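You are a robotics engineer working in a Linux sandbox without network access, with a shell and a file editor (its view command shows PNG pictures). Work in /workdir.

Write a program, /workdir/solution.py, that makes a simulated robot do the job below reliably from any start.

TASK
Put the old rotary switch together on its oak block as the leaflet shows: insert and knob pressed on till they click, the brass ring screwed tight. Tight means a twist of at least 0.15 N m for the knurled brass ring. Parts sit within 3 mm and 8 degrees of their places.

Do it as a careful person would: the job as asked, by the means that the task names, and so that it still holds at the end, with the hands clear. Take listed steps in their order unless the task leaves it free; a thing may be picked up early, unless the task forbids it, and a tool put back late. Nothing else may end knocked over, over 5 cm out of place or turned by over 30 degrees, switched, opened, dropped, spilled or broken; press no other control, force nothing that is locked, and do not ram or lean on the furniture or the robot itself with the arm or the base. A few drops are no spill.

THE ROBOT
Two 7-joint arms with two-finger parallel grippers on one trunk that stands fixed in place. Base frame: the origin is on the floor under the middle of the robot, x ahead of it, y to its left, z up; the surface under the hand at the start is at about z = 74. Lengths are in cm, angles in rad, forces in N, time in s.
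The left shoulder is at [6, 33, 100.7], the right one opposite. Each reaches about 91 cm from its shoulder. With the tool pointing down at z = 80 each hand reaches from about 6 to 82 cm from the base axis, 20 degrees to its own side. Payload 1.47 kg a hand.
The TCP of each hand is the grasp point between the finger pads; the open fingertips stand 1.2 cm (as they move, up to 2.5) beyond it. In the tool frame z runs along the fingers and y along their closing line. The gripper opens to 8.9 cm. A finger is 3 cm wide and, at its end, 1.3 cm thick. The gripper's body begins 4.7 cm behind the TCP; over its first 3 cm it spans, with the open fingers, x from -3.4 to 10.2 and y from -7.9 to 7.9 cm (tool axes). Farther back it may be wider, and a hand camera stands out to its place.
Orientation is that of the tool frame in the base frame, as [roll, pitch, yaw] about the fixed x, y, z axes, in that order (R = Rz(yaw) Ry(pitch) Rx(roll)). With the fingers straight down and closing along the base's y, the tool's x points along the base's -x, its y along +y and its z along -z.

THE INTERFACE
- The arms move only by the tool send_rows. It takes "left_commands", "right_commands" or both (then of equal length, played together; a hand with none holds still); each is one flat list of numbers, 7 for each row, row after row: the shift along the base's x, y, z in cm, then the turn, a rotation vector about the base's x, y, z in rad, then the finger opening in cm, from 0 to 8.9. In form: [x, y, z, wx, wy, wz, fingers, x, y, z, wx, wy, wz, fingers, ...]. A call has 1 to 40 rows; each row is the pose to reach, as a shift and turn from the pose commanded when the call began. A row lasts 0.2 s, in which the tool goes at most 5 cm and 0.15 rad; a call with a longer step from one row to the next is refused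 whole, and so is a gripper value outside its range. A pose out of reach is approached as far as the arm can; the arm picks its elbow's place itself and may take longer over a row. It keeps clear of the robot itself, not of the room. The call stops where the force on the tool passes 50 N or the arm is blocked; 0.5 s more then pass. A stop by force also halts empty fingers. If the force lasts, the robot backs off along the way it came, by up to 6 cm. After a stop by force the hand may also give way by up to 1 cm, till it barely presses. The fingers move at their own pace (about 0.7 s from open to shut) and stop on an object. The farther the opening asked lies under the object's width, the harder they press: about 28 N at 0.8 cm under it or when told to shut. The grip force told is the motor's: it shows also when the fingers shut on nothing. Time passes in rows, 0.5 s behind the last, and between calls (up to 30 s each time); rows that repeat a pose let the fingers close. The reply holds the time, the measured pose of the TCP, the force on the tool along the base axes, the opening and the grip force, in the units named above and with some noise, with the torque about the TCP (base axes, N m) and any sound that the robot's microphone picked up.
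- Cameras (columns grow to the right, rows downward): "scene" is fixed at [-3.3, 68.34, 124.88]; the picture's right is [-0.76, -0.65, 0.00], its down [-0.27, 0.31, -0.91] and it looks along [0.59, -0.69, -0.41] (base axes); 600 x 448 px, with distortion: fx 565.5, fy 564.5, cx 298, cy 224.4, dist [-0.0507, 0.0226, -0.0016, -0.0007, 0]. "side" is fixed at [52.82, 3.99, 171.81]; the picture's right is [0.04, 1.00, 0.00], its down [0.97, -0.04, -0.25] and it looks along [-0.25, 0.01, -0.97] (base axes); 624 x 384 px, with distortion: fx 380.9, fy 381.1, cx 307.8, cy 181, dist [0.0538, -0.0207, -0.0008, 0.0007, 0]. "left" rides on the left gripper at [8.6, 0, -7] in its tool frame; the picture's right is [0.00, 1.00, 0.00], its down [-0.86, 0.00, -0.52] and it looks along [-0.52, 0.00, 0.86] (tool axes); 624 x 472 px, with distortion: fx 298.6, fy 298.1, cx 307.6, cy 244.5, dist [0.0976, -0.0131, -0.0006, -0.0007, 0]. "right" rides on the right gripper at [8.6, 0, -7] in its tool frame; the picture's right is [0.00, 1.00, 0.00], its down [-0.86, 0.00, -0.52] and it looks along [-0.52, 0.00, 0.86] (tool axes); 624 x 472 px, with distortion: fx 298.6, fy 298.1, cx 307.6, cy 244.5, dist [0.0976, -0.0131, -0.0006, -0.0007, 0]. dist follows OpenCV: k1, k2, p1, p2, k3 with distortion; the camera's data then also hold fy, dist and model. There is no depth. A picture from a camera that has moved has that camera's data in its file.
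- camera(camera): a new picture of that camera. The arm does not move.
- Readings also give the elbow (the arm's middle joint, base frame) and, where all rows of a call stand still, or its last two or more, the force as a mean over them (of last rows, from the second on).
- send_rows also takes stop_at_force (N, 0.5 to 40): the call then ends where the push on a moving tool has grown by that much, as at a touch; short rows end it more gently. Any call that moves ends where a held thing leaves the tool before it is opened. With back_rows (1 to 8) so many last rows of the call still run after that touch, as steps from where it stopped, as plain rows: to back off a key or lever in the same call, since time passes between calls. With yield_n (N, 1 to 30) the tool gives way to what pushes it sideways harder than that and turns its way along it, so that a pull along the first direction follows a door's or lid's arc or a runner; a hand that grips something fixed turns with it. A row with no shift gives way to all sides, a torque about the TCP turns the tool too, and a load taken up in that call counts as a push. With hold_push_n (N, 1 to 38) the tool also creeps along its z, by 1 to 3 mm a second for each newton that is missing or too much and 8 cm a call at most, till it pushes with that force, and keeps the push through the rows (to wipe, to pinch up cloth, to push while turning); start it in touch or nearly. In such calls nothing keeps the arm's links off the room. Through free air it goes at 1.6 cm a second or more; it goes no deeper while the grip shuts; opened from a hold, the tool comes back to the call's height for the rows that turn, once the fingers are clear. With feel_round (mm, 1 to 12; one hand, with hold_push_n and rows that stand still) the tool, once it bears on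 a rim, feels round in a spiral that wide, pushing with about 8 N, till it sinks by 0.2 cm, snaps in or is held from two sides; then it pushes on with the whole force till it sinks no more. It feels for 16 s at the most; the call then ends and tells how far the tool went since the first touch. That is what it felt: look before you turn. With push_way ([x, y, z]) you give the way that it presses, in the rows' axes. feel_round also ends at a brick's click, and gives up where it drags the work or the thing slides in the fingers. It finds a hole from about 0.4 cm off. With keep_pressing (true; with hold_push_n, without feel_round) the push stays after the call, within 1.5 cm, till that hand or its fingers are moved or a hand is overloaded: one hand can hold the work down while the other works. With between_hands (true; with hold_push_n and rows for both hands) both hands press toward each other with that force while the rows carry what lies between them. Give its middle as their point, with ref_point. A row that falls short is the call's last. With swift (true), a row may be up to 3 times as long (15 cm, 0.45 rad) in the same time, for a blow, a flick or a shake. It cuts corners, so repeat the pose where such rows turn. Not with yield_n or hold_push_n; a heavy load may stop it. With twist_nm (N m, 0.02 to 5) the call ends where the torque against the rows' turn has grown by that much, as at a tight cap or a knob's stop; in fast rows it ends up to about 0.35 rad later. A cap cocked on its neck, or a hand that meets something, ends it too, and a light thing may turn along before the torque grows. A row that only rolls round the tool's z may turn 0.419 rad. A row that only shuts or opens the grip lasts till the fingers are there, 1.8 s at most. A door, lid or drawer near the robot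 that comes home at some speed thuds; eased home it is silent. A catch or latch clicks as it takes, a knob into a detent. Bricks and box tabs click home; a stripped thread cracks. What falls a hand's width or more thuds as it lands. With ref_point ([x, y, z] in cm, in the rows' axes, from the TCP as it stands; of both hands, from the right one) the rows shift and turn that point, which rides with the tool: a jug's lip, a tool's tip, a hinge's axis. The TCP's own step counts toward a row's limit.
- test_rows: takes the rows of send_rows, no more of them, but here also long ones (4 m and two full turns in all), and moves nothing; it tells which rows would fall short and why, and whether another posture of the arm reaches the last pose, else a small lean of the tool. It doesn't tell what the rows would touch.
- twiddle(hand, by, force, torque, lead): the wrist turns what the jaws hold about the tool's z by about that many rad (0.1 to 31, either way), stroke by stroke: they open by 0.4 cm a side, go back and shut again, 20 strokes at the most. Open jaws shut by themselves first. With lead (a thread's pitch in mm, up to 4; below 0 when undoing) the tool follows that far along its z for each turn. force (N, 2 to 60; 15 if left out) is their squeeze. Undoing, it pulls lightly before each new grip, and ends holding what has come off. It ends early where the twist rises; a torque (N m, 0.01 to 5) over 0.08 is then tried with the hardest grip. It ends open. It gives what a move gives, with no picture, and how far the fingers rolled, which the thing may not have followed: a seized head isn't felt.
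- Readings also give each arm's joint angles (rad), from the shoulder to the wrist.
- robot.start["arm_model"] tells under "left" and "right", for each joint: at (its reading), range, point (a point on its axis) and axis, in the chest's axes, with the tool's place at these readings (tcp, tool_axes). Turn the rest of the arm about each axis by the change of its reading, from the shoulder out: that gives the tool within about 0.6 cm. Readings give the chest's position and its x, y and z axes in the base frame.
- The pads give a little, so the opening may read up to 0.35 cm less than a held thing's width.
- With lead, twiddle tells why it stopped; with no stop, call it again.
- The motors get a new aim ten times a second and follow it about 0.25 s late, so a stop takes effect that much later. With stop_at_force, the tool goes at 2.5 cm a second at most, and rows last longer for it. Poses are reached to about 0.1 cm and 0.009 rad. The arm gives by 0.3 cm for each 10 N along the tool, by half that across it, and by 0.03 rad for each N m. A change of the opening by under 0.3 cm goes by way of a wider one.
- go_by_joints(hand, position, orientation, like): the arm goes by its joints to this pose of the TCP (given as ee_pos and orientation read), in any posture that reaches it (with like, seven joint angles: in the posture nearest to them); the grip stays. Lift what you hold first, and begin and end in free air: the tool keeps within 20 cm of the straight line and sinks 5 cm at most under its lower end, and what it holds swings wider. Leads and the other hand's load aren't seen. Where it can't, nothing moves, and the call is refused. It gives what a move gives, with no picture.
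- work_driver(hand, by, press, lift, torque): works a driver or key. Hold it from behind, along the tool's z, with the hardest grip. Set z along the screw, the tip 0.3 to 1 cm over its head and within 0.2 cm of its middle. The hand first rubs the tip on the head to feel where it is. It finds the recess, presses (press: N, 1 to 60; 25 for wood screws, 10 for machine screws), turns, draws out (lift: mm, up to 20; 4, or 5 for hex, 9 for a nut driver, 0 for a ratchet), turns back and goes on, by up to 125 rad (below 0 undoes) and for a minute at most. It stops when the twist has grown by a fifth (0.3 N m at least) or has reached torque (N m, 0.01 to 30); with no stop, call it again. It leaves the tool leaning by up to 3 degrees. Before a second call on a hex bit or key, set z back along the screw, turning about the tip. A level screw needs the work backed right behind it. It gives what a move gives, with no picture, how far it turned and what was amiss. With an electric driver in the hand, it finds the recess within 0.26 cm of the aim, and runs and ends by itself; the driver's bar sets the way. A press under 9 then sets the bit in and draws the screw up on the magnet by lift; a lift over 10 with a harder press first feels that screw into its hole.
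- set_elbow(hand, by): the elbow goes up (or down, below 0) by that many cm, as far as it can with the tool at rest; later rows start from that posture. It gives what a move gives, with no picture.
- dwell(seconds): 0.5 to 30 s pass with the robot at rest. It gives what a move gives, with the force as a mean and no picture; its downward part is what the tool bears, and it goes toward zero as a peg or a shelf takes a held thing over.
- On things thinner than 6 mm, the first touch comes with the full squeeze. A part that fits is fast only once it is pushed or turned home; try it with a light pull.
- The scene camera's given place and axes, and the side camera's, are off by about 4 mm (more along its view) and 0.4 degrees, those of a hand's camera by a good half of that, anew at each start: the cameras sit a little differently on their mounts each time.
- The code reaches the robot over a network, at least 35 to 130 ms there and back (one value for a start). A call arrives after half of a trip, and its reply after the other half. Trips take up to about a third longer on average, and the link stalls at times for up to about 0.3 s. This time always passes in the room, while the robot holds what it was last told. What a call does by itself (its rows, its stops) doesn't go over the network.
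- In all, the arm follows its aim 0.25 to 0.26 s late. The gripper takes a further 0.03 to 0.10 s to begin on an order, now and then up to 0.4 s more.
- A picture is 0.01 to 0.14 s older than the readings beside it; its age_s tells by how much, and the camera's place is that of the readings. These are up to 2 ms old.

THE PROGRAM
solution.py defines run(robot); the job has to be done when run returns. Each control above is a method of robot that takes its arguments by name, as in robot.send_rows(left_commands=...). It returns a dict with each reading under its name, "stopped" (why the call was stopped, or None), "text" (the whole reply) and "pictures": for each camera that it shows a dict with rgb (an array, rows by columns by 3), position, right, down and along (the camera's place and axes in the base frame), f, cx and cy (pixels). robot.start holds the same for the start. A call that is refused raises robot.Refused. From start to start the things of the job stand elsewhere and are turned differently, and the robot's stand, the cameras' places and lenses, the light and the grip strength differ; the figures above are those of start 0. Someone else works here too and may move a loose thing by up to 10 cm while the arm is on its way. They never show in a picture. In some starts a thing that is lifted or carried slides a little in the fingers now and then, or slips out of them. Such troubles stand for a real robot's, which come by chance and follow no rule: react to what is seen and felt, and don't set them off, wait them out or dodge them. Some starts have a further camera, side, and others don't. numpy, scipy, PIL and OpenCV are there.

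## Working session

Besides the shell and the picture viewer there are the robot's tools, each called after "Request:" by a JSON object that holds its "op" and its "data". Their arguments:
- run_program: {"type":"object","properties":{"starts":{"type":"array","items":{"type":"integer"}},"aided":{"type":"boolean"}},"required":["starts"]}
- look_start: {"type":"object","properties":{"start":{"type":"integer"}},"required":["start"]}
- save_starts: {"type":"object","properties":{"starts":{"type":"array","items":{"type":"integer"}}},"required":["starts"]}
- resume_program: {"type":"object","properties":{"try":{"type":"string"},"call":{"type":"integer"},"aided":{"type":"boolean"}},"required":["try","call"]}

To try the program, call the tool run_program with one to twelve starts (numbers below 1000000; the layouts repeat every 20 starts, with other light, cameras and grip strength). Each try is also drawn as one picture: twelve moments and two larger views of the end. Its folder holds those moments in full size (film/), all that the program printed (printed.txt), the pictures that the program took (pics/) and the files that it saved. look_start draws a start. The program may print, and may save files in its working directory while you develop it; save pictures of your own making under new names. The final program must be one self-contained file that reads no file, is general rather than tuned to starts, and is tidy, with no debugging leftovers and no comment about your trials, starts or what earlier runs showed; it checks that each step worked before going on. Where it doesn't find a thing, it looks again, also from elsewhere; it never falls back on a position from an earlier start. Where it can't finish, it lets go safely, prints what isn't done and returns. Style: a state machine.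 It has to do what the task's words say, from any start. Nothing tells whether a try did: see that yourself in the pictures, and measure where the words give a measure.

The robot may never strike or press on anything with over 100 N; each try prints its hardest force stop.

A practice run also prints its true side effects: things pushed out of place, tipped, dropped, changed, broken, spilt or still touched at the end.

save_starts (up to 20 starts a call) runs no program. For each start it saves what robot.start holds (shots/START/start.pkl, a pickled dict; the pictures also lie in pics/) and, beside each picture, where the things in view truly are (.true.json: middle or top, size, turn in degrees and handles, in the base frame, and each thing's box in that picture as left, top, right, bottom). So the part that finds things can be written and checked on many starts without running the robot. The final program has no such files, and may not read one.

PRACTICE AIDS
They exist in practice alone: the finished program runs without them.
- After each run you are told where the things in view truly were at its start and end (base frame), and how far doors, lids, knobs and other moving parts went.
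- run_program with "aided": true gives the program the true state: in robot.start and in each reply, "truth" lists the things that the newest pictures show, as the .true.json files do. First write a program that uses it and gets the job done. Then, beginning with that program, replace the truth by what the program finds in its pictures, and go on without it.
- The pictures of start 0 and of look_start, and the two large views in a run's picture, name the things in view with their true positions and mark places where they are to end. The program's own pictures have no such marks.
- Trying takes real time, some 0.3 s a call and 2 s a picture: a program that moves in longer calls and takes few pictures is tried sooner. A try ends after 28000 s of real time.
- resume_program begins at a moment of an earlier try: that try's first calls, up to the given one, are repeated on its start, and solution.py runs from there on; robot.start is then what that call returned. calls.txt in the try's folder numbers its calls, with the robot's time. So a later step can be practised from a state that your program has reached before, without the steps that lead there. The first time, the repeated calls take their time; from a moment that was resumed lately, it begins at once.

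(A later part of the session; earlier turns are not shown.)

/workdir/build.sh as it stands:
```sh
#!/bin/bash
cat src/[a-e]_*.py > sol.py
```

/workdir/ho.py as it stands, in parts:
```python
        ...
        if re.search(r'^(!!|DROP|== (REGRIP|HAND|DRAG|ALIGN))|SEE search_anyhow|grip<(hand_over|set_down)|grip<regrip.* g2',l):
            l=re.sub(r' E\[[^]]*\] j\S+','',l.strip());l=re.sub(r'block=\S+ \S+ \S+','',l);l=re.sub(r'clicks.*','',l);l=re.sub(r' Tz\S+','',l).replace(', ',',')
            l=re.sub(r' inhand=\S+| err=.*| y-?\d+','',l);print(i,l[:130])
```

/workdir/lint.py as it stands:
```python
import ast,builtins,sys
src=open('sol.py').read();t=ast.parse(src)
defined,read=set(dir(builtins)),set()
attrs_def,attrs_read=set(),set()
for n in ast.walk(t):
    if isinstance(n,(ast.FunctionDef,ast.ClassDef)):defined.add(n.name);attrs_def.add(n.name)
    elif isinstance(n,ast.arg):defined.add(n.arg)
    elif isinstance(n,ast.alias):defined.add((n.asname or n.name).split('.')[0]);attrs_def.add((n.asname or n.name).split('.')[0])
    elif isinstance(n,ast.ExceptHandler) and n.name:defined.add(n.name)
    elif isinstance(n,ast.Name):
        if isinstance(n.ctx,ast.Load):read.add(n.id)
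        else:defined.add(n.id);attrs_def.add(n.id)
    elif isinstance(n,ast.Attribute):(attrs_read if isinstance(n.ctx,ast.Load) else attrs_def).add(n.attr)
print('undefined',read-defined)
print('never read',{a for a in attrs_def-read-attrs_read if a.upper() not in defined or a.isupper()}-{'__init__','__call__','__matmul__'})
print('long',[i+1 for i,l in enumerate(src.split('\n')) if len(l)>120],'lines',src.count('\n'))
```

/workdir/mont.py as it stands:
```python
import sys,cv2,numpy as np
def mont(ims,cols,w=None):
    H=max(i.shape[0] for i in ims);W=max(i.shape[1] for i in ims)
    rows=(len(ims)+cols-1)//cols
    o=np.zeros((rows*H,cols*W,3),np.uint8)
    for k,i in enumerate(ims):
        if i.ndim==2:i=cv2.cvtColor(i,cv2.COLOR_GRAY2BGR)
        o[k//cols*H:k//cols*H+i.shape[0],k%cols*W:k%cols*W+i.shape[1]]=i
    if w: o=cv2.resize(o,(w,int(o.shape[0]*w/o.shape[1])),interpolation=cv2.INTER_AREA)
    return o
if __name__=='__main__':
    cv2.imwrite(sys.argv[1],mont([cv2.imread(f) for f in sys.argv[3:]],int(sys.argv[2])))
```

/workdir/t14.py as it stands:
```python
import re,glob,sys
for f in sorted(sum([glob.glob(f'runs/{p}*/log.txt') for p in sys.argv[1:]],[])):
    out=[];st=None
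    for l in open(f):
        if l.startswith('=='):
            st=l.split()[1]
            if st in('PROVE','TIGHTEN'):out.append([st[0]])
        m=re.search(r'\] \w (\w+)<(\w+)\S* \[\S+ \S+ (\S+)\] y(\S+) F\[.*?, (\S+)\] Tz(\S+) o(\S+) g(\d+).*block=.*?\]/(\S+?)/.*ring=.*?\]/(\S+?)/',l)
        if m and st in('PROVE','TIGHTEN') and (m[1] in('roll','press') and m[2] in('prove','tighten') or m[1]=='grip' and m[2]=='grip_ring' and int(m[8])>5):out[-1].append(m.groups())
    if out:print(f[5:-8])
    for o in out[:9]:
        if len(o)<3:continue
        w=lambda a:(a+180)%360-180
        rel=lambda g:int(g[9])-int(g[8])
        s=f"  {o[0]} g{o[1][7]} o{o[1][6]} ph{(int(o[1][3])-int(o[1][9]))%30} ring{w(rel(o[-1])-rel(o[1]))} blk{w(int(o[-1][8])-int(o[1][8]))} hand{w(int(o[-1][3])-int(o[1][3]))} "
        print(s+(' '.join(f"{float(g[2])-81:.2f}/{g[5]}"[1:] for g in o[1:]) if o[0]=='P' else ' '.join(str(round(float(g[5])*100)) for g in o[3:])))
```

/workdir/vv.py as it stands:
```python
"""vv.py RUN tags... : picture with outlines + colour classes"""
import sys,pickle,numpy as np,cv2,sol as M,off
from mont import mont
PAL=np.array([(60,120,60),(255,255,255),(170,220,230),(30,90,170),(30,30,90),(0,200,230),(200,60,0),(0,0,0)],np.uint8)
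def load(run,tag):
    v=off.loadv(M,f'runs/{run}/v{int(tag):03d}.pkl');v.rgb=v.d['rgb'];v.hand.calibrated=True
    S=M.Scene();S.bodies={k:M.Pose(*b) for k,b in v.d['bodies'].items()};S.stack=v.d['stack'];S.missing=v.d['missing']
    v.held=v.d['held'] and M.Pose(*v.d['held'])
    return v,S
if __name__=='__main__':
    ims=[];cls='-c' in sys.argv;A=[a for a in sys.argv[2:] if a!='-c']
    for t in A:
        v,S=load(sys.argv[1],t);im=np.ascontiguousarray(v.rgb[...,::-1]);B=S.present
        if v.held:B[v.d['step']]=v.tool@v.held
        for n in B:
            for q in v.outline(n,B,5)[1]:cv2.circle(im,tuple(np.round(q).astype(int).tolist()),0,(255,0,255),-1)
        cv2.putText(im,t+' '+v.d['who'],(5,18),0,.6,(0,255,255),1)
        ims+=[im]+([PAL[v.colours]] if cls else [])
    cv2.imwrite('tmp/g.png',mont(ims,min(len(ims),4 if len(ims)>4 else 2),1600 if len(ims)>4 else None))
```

```bash
cd /workdir && python t14.py 046 2>&1 | cut -c1-220 | tail -40; for r in runs/046_*; do echo $r; grep '^!!' $r/log.txt | cut -c1-150; done
```

```text
046_start129
  T g22 o2.57 ph11 ring-115 blk-2 hand-114 6 13 5 15 7 1 12 6 4 20 16 6 10 11 20 13 13 20 20 18
  P g22 o2.53 ph19 ring0 blk1 hand-5 .54/-0.02 .41/-0.06 .34/0.05 .23/0.07
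  P g22 o2.51 ph18 ring0 blk-1 hand-8 .64/0.01 .64/-0.06 .62/0.03 .58/0.07 .54/0.17 .51/0.17
046_start215
  T g20 o2.56 ph10 ring-143 blk-2 hand-142 10 9 6 7 10 8 7 7 7 7 8 5 12 7 13 8 11 12 15 18 15 22 22 20 25
  P g20 o2.51 ph17 ring0 blk0 hand-4 .67/-0.03 .47/-0.04 .33/0.0 .26/0.08
  P g20 o2.53 ph17 ring-1 blk0 hand-18 .70/0.0 .68/-0.03 .65/0.09 .58/0.15 .54/0.19 .54/0.16 .49/0.1 .42/0.11 .37/0.07 .33/0.05
046_start216
  T g28 o2.62 ph0 ring-111 blk-2 hand-114 5 3 10 7 5 10 5 7 7 11 11 9 9 11 9 28 23 19 21 24
  P g28 o2.6 ph4 ring-1 blk-1 hand-18 .70/-0.02 .69/0.01 .69/0.16 .66/0.14 .62/0.13 .59/0.14 .58/0.1 .55/0.12 .51/0.0 .48/0.06
  P g28 o2.62 ph5 ring0 blk-3 hand-7 .64/-0.04 .64/-0.04 .62/0.16 .59/0.23 .57/0.22
046_start217
  T g26 o2.52 ph13 ring-120 blk-1 hand-120 5 6 7 9 6 9 5 3 7 8 4 8 12 13 12 12 24 25 25 21 27
  P g26 o2.55 ph20 ring0 blk-1 hand-11 .59/-0.01 .59/-0.05 .59/0.02 .56/0.11 .53/0.16 .51/0.22 .49/0.23
046_start218
  T g28 o2.51 ph13 ring-122 blk0 hand-120 3 6 6 6 10 7 13 15 12 14 13 10 18 11 16 17 17 18 19 21 23
  P g28 o2.54 ph19 ring-1 blk0 hand-8 .66/0.0 .65/-0.07 .61/-0.03 .55/0.08 .51/0.17 .47/0.21
runs/046_start129
!! insert: dropped on purpose
!! cover: dropped on purpose
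!! cover: dropped on purpose
!! cover: stopped (left hand): the held thing left the tool; the commanded pose is now the measured one
!! ring: dropped on purpose
!! knob: dropped on purpose
!! knob: the knob is nowhere to be seen
!! knob: the fingers did not close on the knob
!! knob: the knob is nowhere to be seen
!! Not done: knob, check
!! sounds {'heard': 3, 'snap': 1, 'thud': 2} real 1845 sim 1670.2 pics 203
runs/046_start208
!! insert: the pictures of the block disagree
!! insert: dropped on purpose
!! cover: dropped on purpose
!! cover: dropped on purpose
!! ring: dropped on purpose
!! ring: the ring is nowhere to be seen
!! ring: the ring is nowhere to be seen
!! Not done: ring, screw, knob, check
!! sounds {'heard': 2, 'snap': 1, 'thud': 2} real 1178 sim 1068.4 pics 142
runs/046_start215
!! insert: dropped on purpose
!! cover: dropped on purpose
!! cover: dropped on purpose
!! ring: dropped on purpose
!! ring: the ring is nowhere to be seen
!! ring: it does not sit in its place
!! knob: dropped on purpose
!! The switch is put together.
!! sounds {'heard': 2, 'snap': 2} real 1511 sim 1310.3 pics 174
runs/046_start216
!! insert: dropped on purpose
!! cover: dropped on purpose
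!! cover: dropped on purpose
!! ring: dropped on purpose
!! knob: dropped on purpose
!! The switch is put together.
!! sounds {'heard': 4, 'snap': 3, 'pop': 1} real 1108 sim 909.9 pics 101
runs/046_start217
!! insert: dropped on purpose
!! cover: dropped on purpose
!! cover: dropped on purpose
!! ring: stopped (right hand): the held thing left the tool; the commanded pose is now the measured one
!! knob: dropped on purpose
!! The switch is put together.
!! sounds {'heard': 2, 'snap': 2} real 995 sim 849.1 pics 105
runs/046_start218
!! insert: the pictures of the block disagree
!! insert: dropped on purpose
!! cover: dropped on purpose
!! cover: dropped on purpose
!! cover: stopped (right hand): the held thing left the tool; the commanded pose is now the measured one
!! ring: dropped on purpose
!! ring: the ring slides over its thread, so it is upside down
!! ring: stopped (right hand): the held thing left the tool; the commanded pose is now the measured one
!! ring: stopped in row 1 (right hand): the held thing left the tool; the commanded pose is now the measured one
!! knob: stopped (right hand): the held thing left the tool; the commanded pose is now the measured one
!! The switch is put together.
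!! sounds {'heard': 5, 'snap': 3, 'thud': 2, 'pop': 1} real 1723 sim 1470.3 pics 170
```

```bash
cd /workdir && grep -n 'DROP knob' runs/046_start129/log.txt; awk '/DROP knob/{f=1} f{print NR, $0}' runs/046_start129/log.txt | grep -E 'SEE|!!|==|FIT|grip<|LOOK' | sed -E 's/ E\[[^]]*\]//; s/ block=\S+ \S+ \S+//; s/, /,/g' | cut -c1-150 | head -120
```

```text
774:DROP knob free 1.36
781   [816] l grip<_align [50.61,-4.09,82.79] y-116 F[-0.2,-0.4,-0.6] Tz-0.02 o7.51 g0 j2.3 knob=[62.8,-8.0,73.4]/32/107 
783 !! knob: dropped on purpose
784 == RECOVER knob clicks 1 turns 6.25
785   [820] l grip<back_off [50.61,-4.09,82.79] y-116 F[0.2,0.1,0.3] Tz-0.03 o8.88 g0 j2.3 knob=[62.8,-8.0,73.4]/32/107 
787 == LOCATE knob clicks 1 turns 6.25
793   LOOK v097 find<locate
794   [829] l grip<look_round [47.73,12.48,104.54] y-73 F[-0.3,-0.5,-0.2] Tz0.03 o8.88 g0 j2.3 knob=[62.8,-8.0,73.4]/32/107 
798   LOOK v098 find<locate
799   [838] l grip<look_round [37.73,-1.58,104.57] y0 F[-0.3,0.2,0.0] Tz-0.02 o8.88 g0 j-2.3 knob=[62.8,-8.0,73.4]/32/107 
803   LOOK v099 find<locate
807   LOOK v100 find<locate
812   [862] r grip<look_round [25.99,-38.98,104.98] y163 F[-0.6,-0.1,0.3] Tz0.0 o8.87 g0 j0.0 knob=[62.8,-8.0,73.4]/32/107 
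816   LOOK v101 look_round<find
818   LOOK v102 look_round<find
820   LOOK v103 look_round<find
823   LOOK v104 look_round<find
824   SEE search_anyhow knob False []  
829   [880] l grip<look_round [25.95,39.01,105.01] y-163 F[-0.3,-0.3,0.5] Tz-0.04 o8.88 g0 j-0.0 knob=[62.8,-8.0,73.4]/32/107 
833   LOOK v105 find<locate
837   LOOK v106 find<locate
840   [899] l grip<look_round [25.95,39.01,105.01] y-163 F[0.5,0.4,-0.1] Tz0.0 o8.88 g0 j-0.0 knob=[62.8,-8.0,73.4]/32/107 
843   LOOK v107 find<locate
844   [905] l grip<look_round [29.74,37.99,104.57] y-45 F[0.2,0.2,-0.1] Tz-0.02 o8.88 g0 j2.1 knob=[62.8,-8.0,73.4]/32/107 
849   LOOK v108 look_round<find
850   [914] l grip<look_round [43.13,45.08,88.27] y140 F[-0.6,-0.9,-0.4] Tz-0.03 o8.88 g0 j-0.8 knob=[62.8,-8.0,73.4]/32/107 
852   LOOK v109 look_round<find
856   LOOK v110 find<locate
862   LOOK v111 find<locate
866   LOOK v112 find<locate
870   [946] l grip<look_round [25.98,39.0,104.95] y-163 F[0.1,0.1,0.2] Tz0.03 o8.88 g0 j0.0 knob=[62.8,-8.0,73.4]/32/107 
874   LOOK v113 find<locate
875   [952] l grip<look_round [47.76,35.05,104.58] y-46 F[-0.4,0.3,-1.1] Tz-0.01 o8.88 g0 j2.2 knob=[62.8,-8.0,73.4]/32/107 
879   LOOK v114 find<locate
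880   [963] l grip<look_round [45.47,18.04,104.54] y28 F[0.1,-0.3,0.2] Tz-0.01 o8.88 g0 j-2.3 knob=[62.8,-8.0,73.4]/32/107 
881   [964] l grip<look_round [45.47,18.04,104.54] y28 F[-0.9,0.5,-0.3] Tz-0.03 o8.88 g0 j-2.3 knob=[62.8,-8.0,73.4]/32/107 
885   LOOK v115 find<locate
889   [979] r grip<look_round [25.99,-38.97,104.98] y163 F[-0.1,0.6,0.2] Tz0.0 o8.87 g0 j0.0 knob=[62.8,-8.0,73.4]/32/107 
894   LOOK v116 find<locate
903   LOOK v117 find<locate
909   [1010] l grip<look_round [25.99,39.02,105.0] y-163 F[0.3,-0.6,1.2] Tz0.01 o8.88 g0 j-0.0 knob=[62.8,-8.0,73.4]/32/107 
915   LOOK v118 find<locate
919   LOOK v119 find<locate
920   [1024] r grip<look_round [34.53,12.97,104.66] y-67 F[0.2,-1.2,0.2] Tz0.0 o8.87 g0 j-1.0 knob=[62.8,-8.0,73.4]/32/107 
925   LOOK v120 look_round<find
928   LOOK v121 look_round<find
933   LOOK v122 look_round<find
934   SEE search_anyhow knob False []  
938   LOOK v123 find<locate
943   [1056] l grip<look_round [26.0,39.01,104.99] y-163 F[0.5,-0.2,-0.1] Tz0.0 o8.88 g0 j-0.0 knob=[62.8,-8.0,73.4]/32/107 
948   LOOK v124 look_round<find
958   LOOK v125 find<locate
959   [1077] r grip<look_round [50.17,9.78,104.72] y-136 F[-0.1,0.0,-0.6] Tz0.03 o8.87 g0 j0.0 knob=[62.8,-8.0,73.4]/32/107 
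966   LOOK v126 look_round<find
970   LOOK v127 find<locate
974   LOOK v128 find<locate
977   LOOK v129 find<locate
978   [1103] r grip<look_round [53.99,-25.95,104.71] y-172 F[-0.2,-0.6,0.0] Tz0.0 o8.87 g0 j0.0 knob=[62.8,-8.0,73.4]/32/107 
982   LOOK v130 look_round<find
986   LOOK v131 look_round<find
991   LOOK v132 look_round<find
992   SEE search_anyhow knob False []  
1000   LOOK v133 find<locate
1004   LOOK v134 find<locate
1005   [1140] l grip<look_round [43.47,14.09,104.58] y103 F[-1.3,-0.7,-0.6] Tz-0.03 o8.88 g0 j-0.9 knob=[62.8,-8.0,73.4]/32/107 
1008   LOOK v135 find<locate
1009   [1145] l grip<look_round [54.22,26.07,104.59] y172 F[0.3,0.3,0.3] Tz0.0 o8.88 g0 j-0.0 knob=[62.8,-8.0,73.4]/32/107 
1017   LOOK v136 find<locate
1021   LOOK v137 find<locate
1030   LOOK v138 find<locate
1031   [1177] l grip<look_round [64.89,37.51,104.54] y-120 F[-0.1,-0.8,0.1] Tz-0.03 o8.88 g0 j0.9 knob=[62.8,-8.0,73.4]/32/107 
1035   LOOK v139 find<locate
1038   LOOK v140 find<locate
1042   LOOK v141 find<locate
1043   [1194] l grip<look_round [19.98,-11.84,104.57] y55 F[0.7,0.3,0.0] Tz-0.02 o8.88 g0 j-0.9 knob=[62.8,-8.0,73.4]/32/107 
1046   LOOK v142 find<locate
1047 !! knob: the knob is nowhere to be seen
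1048 == RECOVER knob clicks 1 turns 6.25
1049   [1200] l grip<back_off [36.17,-11.78,104.56] y124 F[0.2,-0.2,0.4] Tz0.0 o8.88 g0 j0.0 knob=[62.8,-8.0,73.4]/32/107 
1050 == LOCATE knob clicks 1 turns 6.25
1054   LOOK v143 find<locate
1055   SEE search knob False []  
1056   [1208] l grip<look_round [47.61,12.45,104.54] y-73 F[0.8,0.0,-0.3] Tz0.0 o8.88 g0 j2.3 knob=[62.8,-8.0,73.4]/32/107 
1060   LOOK v144 find<locate
1061   SEE search knob True [0.84,0.77,0.77] <[62.14,-8.02,74.0] 100.4>  err=[-0.66,-0.02,0.6]/68
1066 == CALIBRATE knob clicks 1 turns 6.25
1067   [1226] r grip<look_round [26.01,-38.93,104.93] y163 F[-0.1,-0.2,-0.3] Tz-0.01 o8.87 g0 j0.0 knob=[62.8,-8.0,73.4]/32/107 
1073   LOOK v145 look_round<calibrate
1075   LOOK v146 look_round<calibrate
1077   LOOK v147 look_round<calibrate
1079   LOOK v148 look_round<calibrate
1080   SEE search block True [0.89] <[56.35,6.65,74.0] -144.7>  err=[-0.37,0.08,0.0]/0
1081   SEE search block True [0.93] <[56.43,6.39,74.0] -144.5>  err=[-0.29,-0.18,0.0]/0
1082   SEE search block True [0.87] <[56.78,6.29,74.0] -144.7>  err=[0.05,-0.27,0.0]/0
1083   SEE search block True [0.94] <[57.0,6.76,74.0] -144.8>  err=[0.28,0.19,0.0]/0
1084   [1244] r grip<look_round [54.03,10.39,86.13] y-73 F[1.2,0.5,-0.2] Tz-0.02 o8.87 g0 j-1.0 knob=[62.8,-8.0,73.4]/32/107 
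1087   LOOK v149 look_round<calibrate
1092   LOOK v150 look_round<calibrate
1093   SEE search block True [0.94] <[57.06,6.61,74.0] -144.7>  err=[0.34,0.04,0.0]/0
1094   SEE search block True [0.92,0.47,0.38] <[56.36,6.6,74.0] -144.7>  err=[-0.36,0.04,0.0]/0
1095   FIT calibrate block 0.96 <[56.7,6.61,74.0] -144.7> [-0.36 -0.19  0.15] 6
1096 == LOCATE knob clicks 1 turns 6.25
1097 == GRASP knob clicks 1 turns 6.25
1098 == REGRIP knob clicks 1 turns 6.25
1099   [1266] r grip<regrip [56.84,8.11,81.06] y92 F[0.3,-0.4,0.4] Tz-0.04 o5.16 g0 j2.2 knob=[62.8,-8.0,73.4]/32/107 
1106   [1281] r grip<regrip [61.75,-7.99,78.03] y-171 F[-2.4,-1.9,7.9] Tz-0.05 o0.0 g16 j0.6 knob=[63.9,-8.6,73.3]/10/84 inhand=[-0.03,0.93,5.15] 
1107 !! knob: the fingers did not close on the knob
1108 == RECOVER knob clicks 1 turns 6.25
1109   [1283] r grip<back_off [61.73,-7.99,78.05] y-171 F[0.1,-0.1,0.4] Tz-0.02 o1.47 g0 j0.6 knob=[63.9,-8.7,73.4]/8/88 inhand=[-0.0,1.02,5.08] 
1111 == LOCATE knob clicks 1 turns 6.25
1116   LOOK v151 find<locate
1120   LOOK v152 find<locate
1124   [1307] l grip<look_round [25.96,39.03,104.97] y-163 F[0.2,0.5,0.2] Tz-0.04 o8.88 g0 j0.0 knob=[63.9,-8.7,73.4]/8/88 
1127   LOOK v153 look_round<find
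1129   LOOK v154 look_round<find
1131   LOOK v155 look_round<find
1134   LOOK v156 look_round<find
1135   SEE search_anyhow knob False []  
1136   [1321] l grip<look_round [32.51,30.73,85.46] y116 F[0.6,-0.6,0.1] Tz-0.03 o8.88 g0 j-0.9 knob=[63.9,-8.7,73.4]/8/88 
1140   LOOK v157 look_round<find
1142   LOOK v158 look_round<find
```

```bash
cd /workdir && python vv.py 046_start129 97 144 100 143
```

```text
(no output)
```

View /workdir/tmp/g.png

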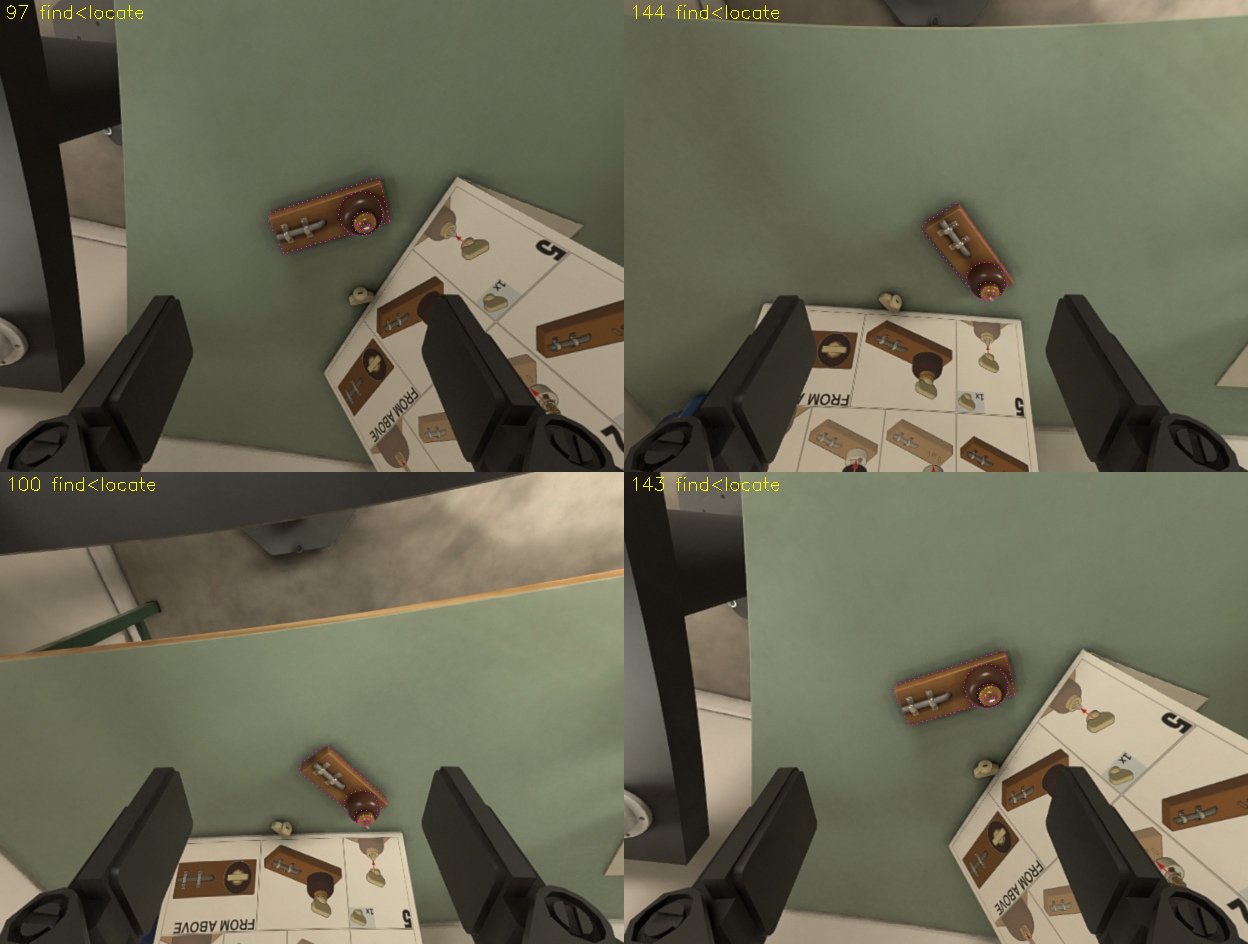

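```bash
cd /workdir && ./build.sh && python lint.py; cp sol.py solution.py && find runs -name 'v*.pkl' -not -path '*046_start215*' -delete; find runs -type d -name pics -prune -exec rm -rf {} +; tar czf backup_src.tgz src *.py *.sh; du -sh .
```

```text
undefined set()
never read {'CHECK'}
long [] lines 1533
279M	.
```

Request:
{"op": "run_program", "data": {"starts": [300,301,302,303,304,305,306,307,308,309,310,311]}}

```text
start 300: the program ran to its end; ended at 420 s after 255 calls; force stops 0; side effects: none; picture: runs/047_start300/film.png
truly, at the start (base frame, cm): oak switch block middle [35.3, 6.5, 75.5], turned -89.0 degrees; round switch cover middle [47.0, -7.0, 75.3], turned -103.0 degrees; porcelain switch insert middle [27.0, 9.2, 76.4], turned 18.0 degrees; knurled brass ring middle [42.3, 6.8, 74.4], turned -22.0 degrees; cream wing knob middle [46.7, -18.6, 75.2], turned 126.0 degrees; switch leaflet middle [70.2, 11.7, 87.3], turned -81.0 degrees; oil can middle [85.0, -36.9, 83.3], turned -100.0 degrees
truly, at the end (base frame, cm): oak switch block middle [35.1, 6.9, 75.5], turned -94.0 degrees; round switch cover middle [35.4, 11.2, 77.4], turned -167.0 degrees; porcelain switch insert middle [35.4, 11.2, 78.5], turned -95.0 degrees; knurled brass ring middle [35.4, 11.2, 79.2], turned 77.0 degrees; cream wing knob middle [35.4, 11.2, 81.0], turned -94.0 degrees; two-hole fuse cover middle [35.0, 56.0, 75.8], turned -8.0 degrees; porcelain fuse cap middle [49.0, 59.0, 75.6], turned 90.0 degrees
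The switch is put together.

start 301: the program ran to its end; ended at 475 s after 305 calls; force stops 0; side effects: none; picture: runs/047_start301/film.png
truly, at the start (base frame, cm): oak switch block middle [42.5, -4.0, 75.5], turned -29.0 degrees; round switch cover middle [41.9, -17.8, 75.3], turned -92.0 degrees; porcelain switch insert middle [38.7, 8.3, 76.4], turned -94.0 degrees; knurled brass ring middle [30.0, -0.1, 74.4], turned 71.0 degrees; cream wing knob middle [30.9, -14.9, 75.2], turned 178.0 degrees; switch leaflet middle [68.9, 8.2, 87.3], turned -94.0 degrees
truly, at the end (base frame, cm): oak switch block middle [48.9, -1.0, 75.5], turned -32.0 degrees; round switch cover middle [45.2, 1.2, 77.4], turned -161.0 degrees; porcelain switch insert middle [45.3, 1.3, 78.5], turned 148.0 degrees; knurled brass ring middle [45.3, 1.3, 79.2], turned 143.0 degrees; cream wing knob middle [45.3, 1.3, 81.0], turned 148.0 degrees; two-hole fuse cover middle [35.0, 56.0, 75.8], turned -8.0 degrees; porcelain fuse cap middle [49.0, 59.0, 75.6], turned 90.0 degrees
insert: the pictures of the block disagree
The switch is put together.

start 302: the program ran to its end; ended at 436 s after 270 calls; force stops 0; side effects: none; picture: runs/047_start302/film.png
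truly, at the start (base frame, cm): oak switch block middle [51.5, 5.6, 75.5], turned 68.0 degrees; round switch cover middle [45.4, -19.7, 75.3], turned 96.0 degrees; porcelain switch insert middle [39.6, -7.5, 76.4], turned 20.0 degrees; knurled brass ring middle [50.5, 20.9, 74.4], turned -42.0 degrees; cream wing knob middle [37.7, 2.4, 75.2], turned -109.0 degrees; two-hole fuse cover middle [45.0, 46.0, 75.8], turned -8.0 degrees; porcelain fuse cap middle [59.0, 49.0, 75.6], turned 90.0 degrees
truly, at the end (base frame, cm): oak switch block middle [51.9, 4.8, 75.5], turned 60.0 degrees; round switch cover middle [49.8, 1.0, 77.4], turned 14.0 degrees; porcelain switch insert middle [49.8, 1.1, 78.5], turned 60.0 degrees; knurled brass ring middle [49.8, 1.1, 79.2], turned 51.0 degrees; cream wing knob middle [49.8, 1.1, 81.0], turned -120.0 degrees; two-hole fuse cover middle [45.0, 46.0, 75.8], turned -8.0 degrees; porcelain fuse cap middle [59.0, 49.0, 75.6], turned 90.0 degrees
ring: the fingers did not close on the ring
The switch is put together.

start 303: the program ran to its end; ended at 481 s after 313 calls; force stops 0; side effects: none; picture: runs/047_start303/film.png
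truly, at the start (base frame, cm): oak switch block middle [51.4, -7.1, 75.5], turned -14.0 degrees; round switch cover middle [56.9, 6.7, 75.3], turned 157.0 degrees; porcelain switch insert middle [58.6, 24.4, 76.4], turned 143.0 degrees; knurled brass ring middle [31.3, 29.7, 74.4], turned -167.0 degrees; cream wing knob middle [37.6, -15.4, 75.2], turned -56.0 degrees; switch leaflet middle [75.4, 7.6, 87.3], turned -88.0 degrees; two-hole fuse cover middle [40.0, 56.0, 75.8], turned -8.0 degrees; porcelain fuse cap middle [54.0, 59.0, 75.6], turned 90.0 degrees
truly, at the end (base frame, cm): oak switch block middle [51.4, -7.7, 75.5], turned -14.0 degrees; round switch cover middle [47.2, -6.6, 77.4], turned -86.0 degrees; porcelain switch insert middle [47.2, -6.6, 78.5], turned -15.0 degrees; knurled brass ring middle [47.2, -6.6, 79.2], turned -5.0 degrees; cream wing knob middle [47.2, -6.6, 81.0], turned 166.0 degrees; two-hole fuse cover middle [40.0, 56.0, 75.8], turned -8.0 degrees; porcelain fuse cap middle [54.0, 59.0, 75.6], turned 90.0 degrees
The switch is put together.

start 304: the program ran to its end; ended at 398 s after 245 calls; force stops 0; side effects: none; picture: runs/047_start304/film.png
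truly, at the start (base frame, cm): oak switch block middle [53.2, -14.9, 75.5], turned -80.0 degrees; round switch cover middle [42.0, -36.2, 75.3], turned -94.0 degrees; porcelain switch insert middle [36.2, -7.8, 76.4], turned -18.0 degrees; knurled brass ring middle [36.3, 6.7, 74.4], turned 171.0 degrees; cream wing knob middle [41.4, -16.6, 75.2], turned 142.0 degrees; switch leaflet middle [72.8, -8.0, 87.3], turned -100.0 degrees
truly, at the end (base frame, cm): oak switch block middle [53.2, -15.4, 75.5], turned -87.0 degrees; round switch cover middle [52.9, -11.1, 77.4], turned -7.0 degrees; porcelain switch insert middle [52.9, -11.1, 78.5], turned -87.0 degrees; knurled brass ring middle [52.9, -11.1, 79.2], turned -114.0 degrees; cream wing knob middle [52.9, -11.1, 81.0], turned -87.0 degrees; two-hole fuse cover middle [40.0, 41.0, 75.8], turned -8.0 degrees; porcelain fuse cap middle [54.0, 44.0, 75.6], turned 90.0 degrees; slate fuse board middle [44.0, 62.0, 77.1], turned -92.0 degrees
The switch is put together.

start 305: the program ran to its end; ended at 451 s after 275 calls; force stops 0; side effects: none; picture: runs/047_start305/film.png
truly, at the start (base frame, cm): oak switch block middle [31.6, -6.4, 75.5], turned -83.0 degrees; round switch cover middle [33.4, -22.8, 75.3], turned -30.0 degrees; porcelain switch insert middle [40.5, -0.9, 76.4], turned 131.0 degrees; knurled brass ring middle [49.8, -24.7, 74.4], turned -104.0 degrees; cream wing knob middle [39.9, -10.0, 75.2], turned -92.0 degrees; switch leaflet middle [64.1, 1.0, 87.3], turned -93.0 degrees
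truly, at the end (base frame, cm): oak switch block middle [31.7, -6.2, 75.5], turned -88.0 degrees; round switch cover middle [31.5, -1.9, 77.4], turned -92.0 degrees; porcelain switch insert middle [31.5, -1.9, 78.5], turned 93.0 degrees; knurled brass ring middle [31.5, -1.9, 79.2], turned 120.0 degrees; cream wing knob middle [31.5, -1.9, 81.0], turned -87.0 degrees; two-hole fuse cover middle [35.0, 46.0, 75.8], turned -8.0 degrees; slate fuse board middle [39.0, 67.0, 77.1], turned -92.0 degrees
ring: stopped (right hand): the held thing left the tool; the commanded pose is now the measured one
The switch is put together.

start 306: the program ran to its end; ended at 479 s after 286 calls; force stops 0; side effects: none; picture: runs/047_start306/film.png
truly, at the start (base frame, cm): oak switch block middle [40.6, -6.4, 75.5], turned 101.0 degrees; round switch cover middle [44.7, -26.3, 75.3], turned -176.0 degrees; porcelain switch insert middle [52.1, 5.0, 76.4], turned 90.0 degrees; knurled brass ring middle [51.7, -17.2, 74.4], turned 51.0 degrees; cream wing knob middle [53.0, -24.1, 75.2], turned -178.0 degrees; switch leaflet middle [69.2, -21.2, 87.3], turned -83.0 degrees; two-hole fuse cover middle [40.0, 41.0, 75.8], turned -8.0 degrees
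truly, at the end (base frame, cm): oak switch block middle [40.9, -6.1, 75.5], turned 94.0 degrees; round switch cover middle [41.3, -10.4, 77.4], turned 117.0 degrees; porcelain switch insert middle [41.2, -10.4, 78.5], turned 94.0 degrees; knurled brass ring middle [41.2, -10.4, 79.2], turned 27.0 degrees; cream wing knob middle [41.2, -10.4, 81.0], turned 93.0 degrees; two-hole fuse cover middle [40.0, 41.0, 75.8], turned -8.0 degrees; porcelain fuse cap middle [54.0, 44.0, 75.6], turned 90.0 degrees
The switch is put together.

start 307: the program ran to its end; ended at 490 s after 329 calls; force stops 0; side effects: none; picture: runs/047_start307/film.png
truly, at the start (base frame, cm): oak switch block middle [47.7, -9.1, 75.5], turned 65.0 degrees; round switch cover middle [46.6, -24.7, 75.3], turned -19.0 degrees; porcelain switch insert middle [41.4, 6.0, 76.4], turned -90.0 degrees; knurled brass ring middle [52.1, 4.0, 74.4], turned 2.0 degrees; cream wing knob middle [31.3, -1.5, 75.2], turned -6.0 degrees; switch leaflet middle [73.2, 5.9, 87.3], turned -94.0 degrees; two-hole fuse cover middle [40.0, 46.0, 75.8], turned -8.0 degrees; porcelain fuse cap middle [54.0, 49.0, 75.6], turned 90.0 degrees
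truly, at the end (base frame, cm): oak switch block middle [48.2, -9.1, 75.5], turned 56.0 degrees; round switch cover middle [45.8, -12.6, 77.4], turned -101.0 degrees; porcelain switch insert middle [45.8, -12.7, 78.5], turned -124.0 degrees; knurled brass ring middle [45.8, -12.7, 79.2], turned -59.0 degrees; cream wing knob middle [45.8, -12.7, 81.0], turned 56.0 degrees; two-hole fuse cover middle [40.0, 46.0, 75.8], turned -8.0 degrees; porcelain fuse cap middle [54.0, 49.0, 75.6], turned 90.0 degrees; slate fuse board middle [44.0, 67.0, 77.1], turned -92.0 degrees
The switch is put together.

start 308: the program ran to its end; ended at 879 s after 551 calls; force stops 0; side effects: none; picture: runs/047_start308/film.png
truly, at the start (base frame, cm): oak switch block middle [38.9, -19.6, 75.5], turned 52.0 degrees; round switch cover middle [46.6, 1.1, 75.3], turned 136.0 degrees; porcelain switch insert middle [38.3, 13.8, 76.4], turned -161.0 degrees; knurled brass ring middle [57.4, 21.6, 74.4], turned -32.0 degrees; cream wing knob middle [38.7, 0.2, 75.2], turned -114.0 degrees; switch leaflet middle [72.6, 8.3, 87.3], turned -87.0 degrees
truly, at the end (base frame, cm): oak switch block middle [39.4, -20.2, 75.5], turned 48.0 degrees; round switch cover middle [36.5, -23.3, 77.4], turned 177.0 degrees; porcelain switch insert middle [36.5, -23.4, 78.5], turned -133.0 degrees; knurled brass ring middle [36.5, -23.4, 79.2], turned -27.0 degrees; cream wing knob middle [36.5, -23.4, 81.0], turned 48.0 degrees; two-hole fuse cover middle [40.0, 61.0, 75.8], turned -8.0 degrees
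insert: stopped (right hand): the held thing left the tool; the commanded pose is now the measured one
insert: it found no way there; nothing moved
insert: stopped in row 5 (right hand): the held thing left the tool; the commanded pose is now the measured one
ring: stopped in row 5 (left hand): the held thing left the tool; the commanded pose is now the measured one
ring: stopped (left hand): the held thing left the tool; the commanded pose is now the measured one
ring: stopped in row 6 (left hand): the held thing left the tool; the commanded pose is now the measured one
The switch is put together.

start 309: the program ran to its end; ended at 500 s after 321 calls; force stops 0; side effects: none; picture: runs/047_start309/film.png
truly, at the start (base frame, cm): oak switch block middle [53.3, 4.1, 75.5], turned -139.0 degrees; round switch cover middle [39.1, -5.8, 75.3], turned -75.0 degrees; porcelain switch insert middle [37.2, 3.8, 76.4], turned 124.0 degrees; knurled brass ring middle [31.4, -11.6, 74.4], turned -177.0 degrees; cream wing knob middle [30.7, -0.3, 75.2], turned 97.0 degrees; switch leaflet middle [74.5, -8.2, 87.3], turned -95.0 degrees; two-hole fuse cover middle [40.0, 51.0, 75.8], turned -8.0 degrees
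truly, at the end (base frame, cm): oak switch block middle [53.5, 13.7, 75.5], turned -147.0 degrees; round switch cover middle [57.1, 16.0, 77.4], turned 4.0 degrees; porcelain switch insert middle [57.1, 16.0, 78.5], turned 33.0 degrees; knurled brass ring middle [57.1, 16.0, 79.2], turned -160.0 degrees; cream wing knob middle [57.1, 16.0, 81.0], turned -147.0 degrees; two-hole fuse cover middle [40.0, 51.0, 75.8], turned -8.0 degrees; porcelain fuse cap middle [54.0, 54.0, 75.6], turned 90.0 degrees
insert: the pictures of the block disagree
ring: stopped (left hand): the held thing left the tool; the commanded pose is now the measured one
The switch is put together.

start 310: the program ran to its end; ended at 381 s after 245 calls; force stops 0; side effects: none; picture: runs/047_start310/film.png
truly, at the start (base frame, cm): oak switch block middle [35.2, -3.7, 75.5], turned 163.0 degrees; round switch cover middle [28.5, -18.2, 75.3], turned 52.0 degrees; porcelain switch insert middle [52.9, 12.6, 76.4], turned 77.0 degrees; knurled brass ring middle [44.8, -18.7, 74.4], turned 39.0 degrees; cream wing knob middle [52.2, -18.3, 75.2], turned 146.0 degrees; switch leaflet middle [71.0, -4.8, 87.3], turned -86.0 degrees
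truly, at the end (base frame, cm): oak switch block middle [35.8, -3.3, 75.5], turned 156.0 degrees; round switch cover middle [39.7, -5.0, 77.4], turned -32.0 degrees; porcelain switch insert middle [39.7, -5.0, 78.5], turned -24.0 degrees; knurled brass ring middle [39.7, -5.0, 79.2], turned 22.0 degrees; cream wing knob middle [39.7, -5.0, 81.0], turned 156.0 degrees; two-hole fuse cover middle [40.0, 51.0, 75.8], turned -8.0 degrees
The switch is put together.

start 311: the program ran to its end; ended at 424 s after 272 calls; force stops 0; side effects: none; picture: runs/047_start311/film.png
truly, at the start (base frame, cm): oak switch block middle [39.4, -37.7, 75.5], turned -130.0 degrees; round switch cover middle [53.1, -19.1, 75.3], turned -27.0 degrees; porcelain switch insert middle [41.6, -15.6, 76.4], turned -44.0 degrees; knurled brass ring middle [47.9, -7.2, 74.4], turned 8.0 degrees; cream wing knob middle [66.2, -32.2, 75.2], turned 37.0 degrees; switch leaflet middle [73.1, -3.0, 87.3], turned -98.0 degrees
truly, at the end (base frame, cm): oak switch block middle [39.1, -37.7, 75.5], turned -139.0 degrees; round switch cover middle [42.3, -34.9, 77.4], turned -8.0 degrees; porcelain switch insert middle [42.3, -34.9, 78.5], turned 42.0 degrees; knurled brass ring middle [42.3, -34.9, 79.2], turned 142.0 degrees; cream wing knob middle [42.3, -34.9, 81.0], turned 42.0 degrees; two-hole fuse cover middle [40.0, 41.0, 75.8], turned -8.0 degrees; porcelain fuse cap middle [54.0, 44.0, 75.6], turned 90.0 degrees; slate fuse board middle [44.0, 62.0, 77.1], turned -92.0 degrees
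The switch is put together.
```

View /workdir/runs/047_start308/film.png

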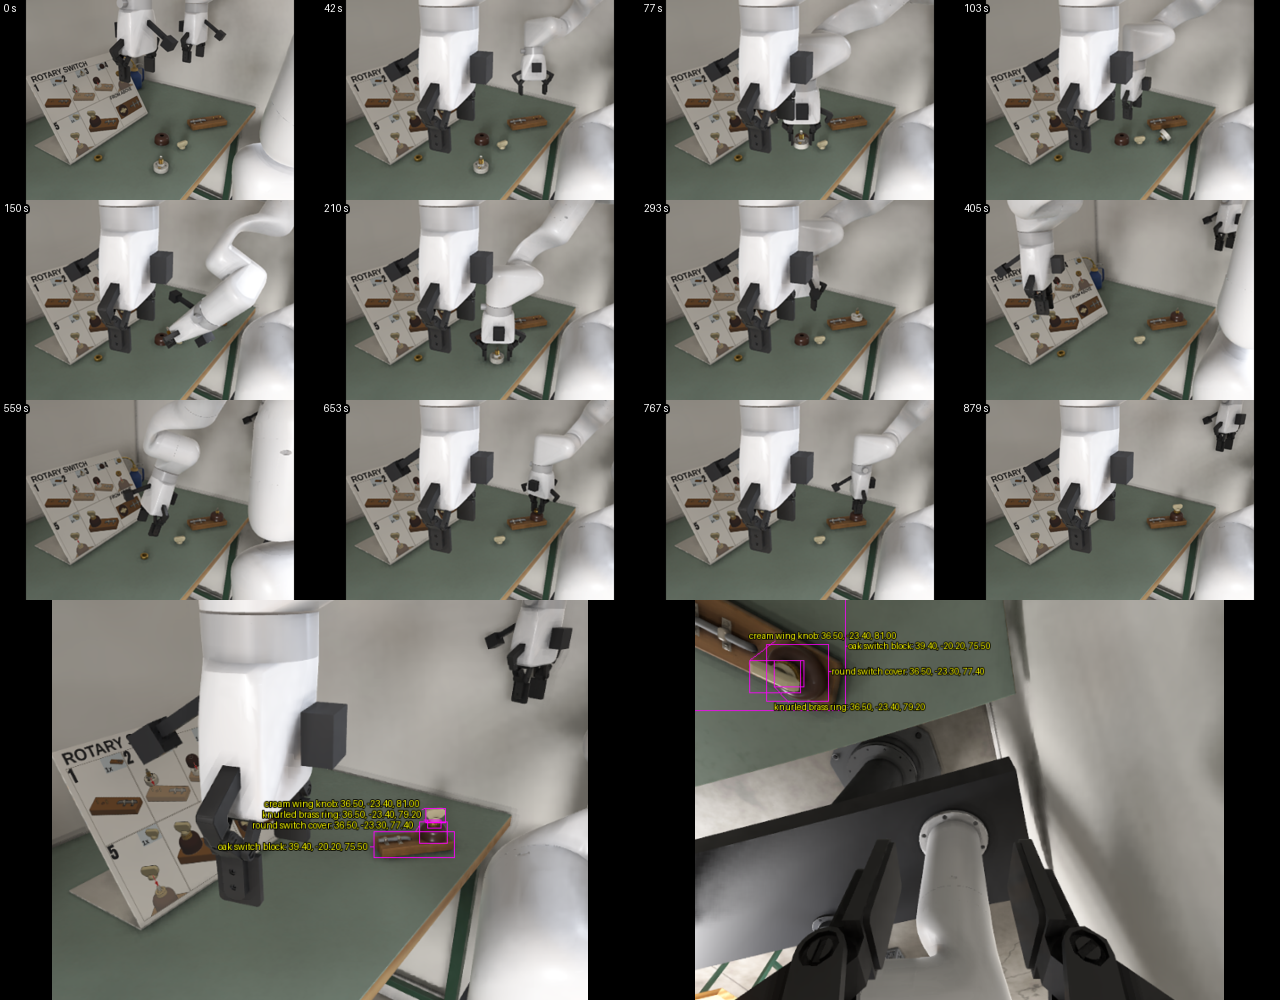

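```bash
cd /workdir; du -sh runs/047*/ | head -3; head -c 1500 runs/047_start308/calls.txt; grep -c . runs/047_start308/calls.txt; grep -n -iE 'heard|left the tool|refus' runs/047_start308/calls.txt | cut -c1-200 | head -30
```

```text
20M	runs/047_start300/
23M	runs/047_start301/
23M	runs/047_start302/
1 13.0 s go_by_joints
2 15.0 s go_by_joints
3 16.9 s go_by_joints
4 18.9 s go_by_joints
5 19.0 s camera
6 20.9 s go_by_joints
7 22.8 s go_by_joints
8 24.8 s go_by_joints
9 26.8 s go_by_joints
10 26.9 s camera
11 28.4 s send_rows
12 30.5 s go_by_joints
13 32.2 s go_by_joints
14 34.0 s go_by_joints
15 34.1 s camera
16 36.0 s go_by_joints
17 36.2 s camera
18 39.1 s go_by_joints
19 39.2 s camera
20 40.8 s go_by_joints
21 40.9 s camera
22 42.3 s send_rows
23 44.3 s go_by_joints
24 46.3 s go_by_joints
25 47.7 s send_rows
26 47.8 s camera
27 49.6 s send_rows
28 52.2 s go_by_joints
29 54.8 s go_by_joints
30 56.3 s send_rows
31 56.4 s camera
32 58.6 s send_rows
33 60.1 s send_rows
34 61.6 s go_by_joints
35 62.9 s go_by_joints
36 64.2 s go_by_joints
37 64.3 s camera
38 66.2 s send_rows
39 66.3 s camera
40 70.2 s send_rows
41 71.4 s send_rows
42 71.5 s camera
43 73.3 s send_rows
44 75.1 s send_rows
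45 76.7 s send_rows
46 79.1 s go_by_joints
47 80.3 s send_rows
48 81.5 s send_rows
49 83.8 s go_by_joints
50 85.9 s go_by_joints
51 88.2 s go_by_joints
52 88.3 s camera
53 89.9 s send_rows
54 93.0 s go_by_joints
55 95.7 s go_by_joints
56 98.3 s go_by_joints
57 98.4 s camera
58 100.2 s go_by_joints
59 100.3 s camera
60 103.2 s go_by_joints
61 103.3 s camera
62 104.9 s go_by_joints
63 105.0 s camera
64 108.7 s send_rows
65 110.7 s go_by_joints
66 112.4 s go_by_joints
67 112.5 s camera
68 114.4 s go_by_joints
69 114.5 s camera
70 117.3 s go_by_joints
71 117.5 s camera
72 119.0 s go_by_joints
73 550
```

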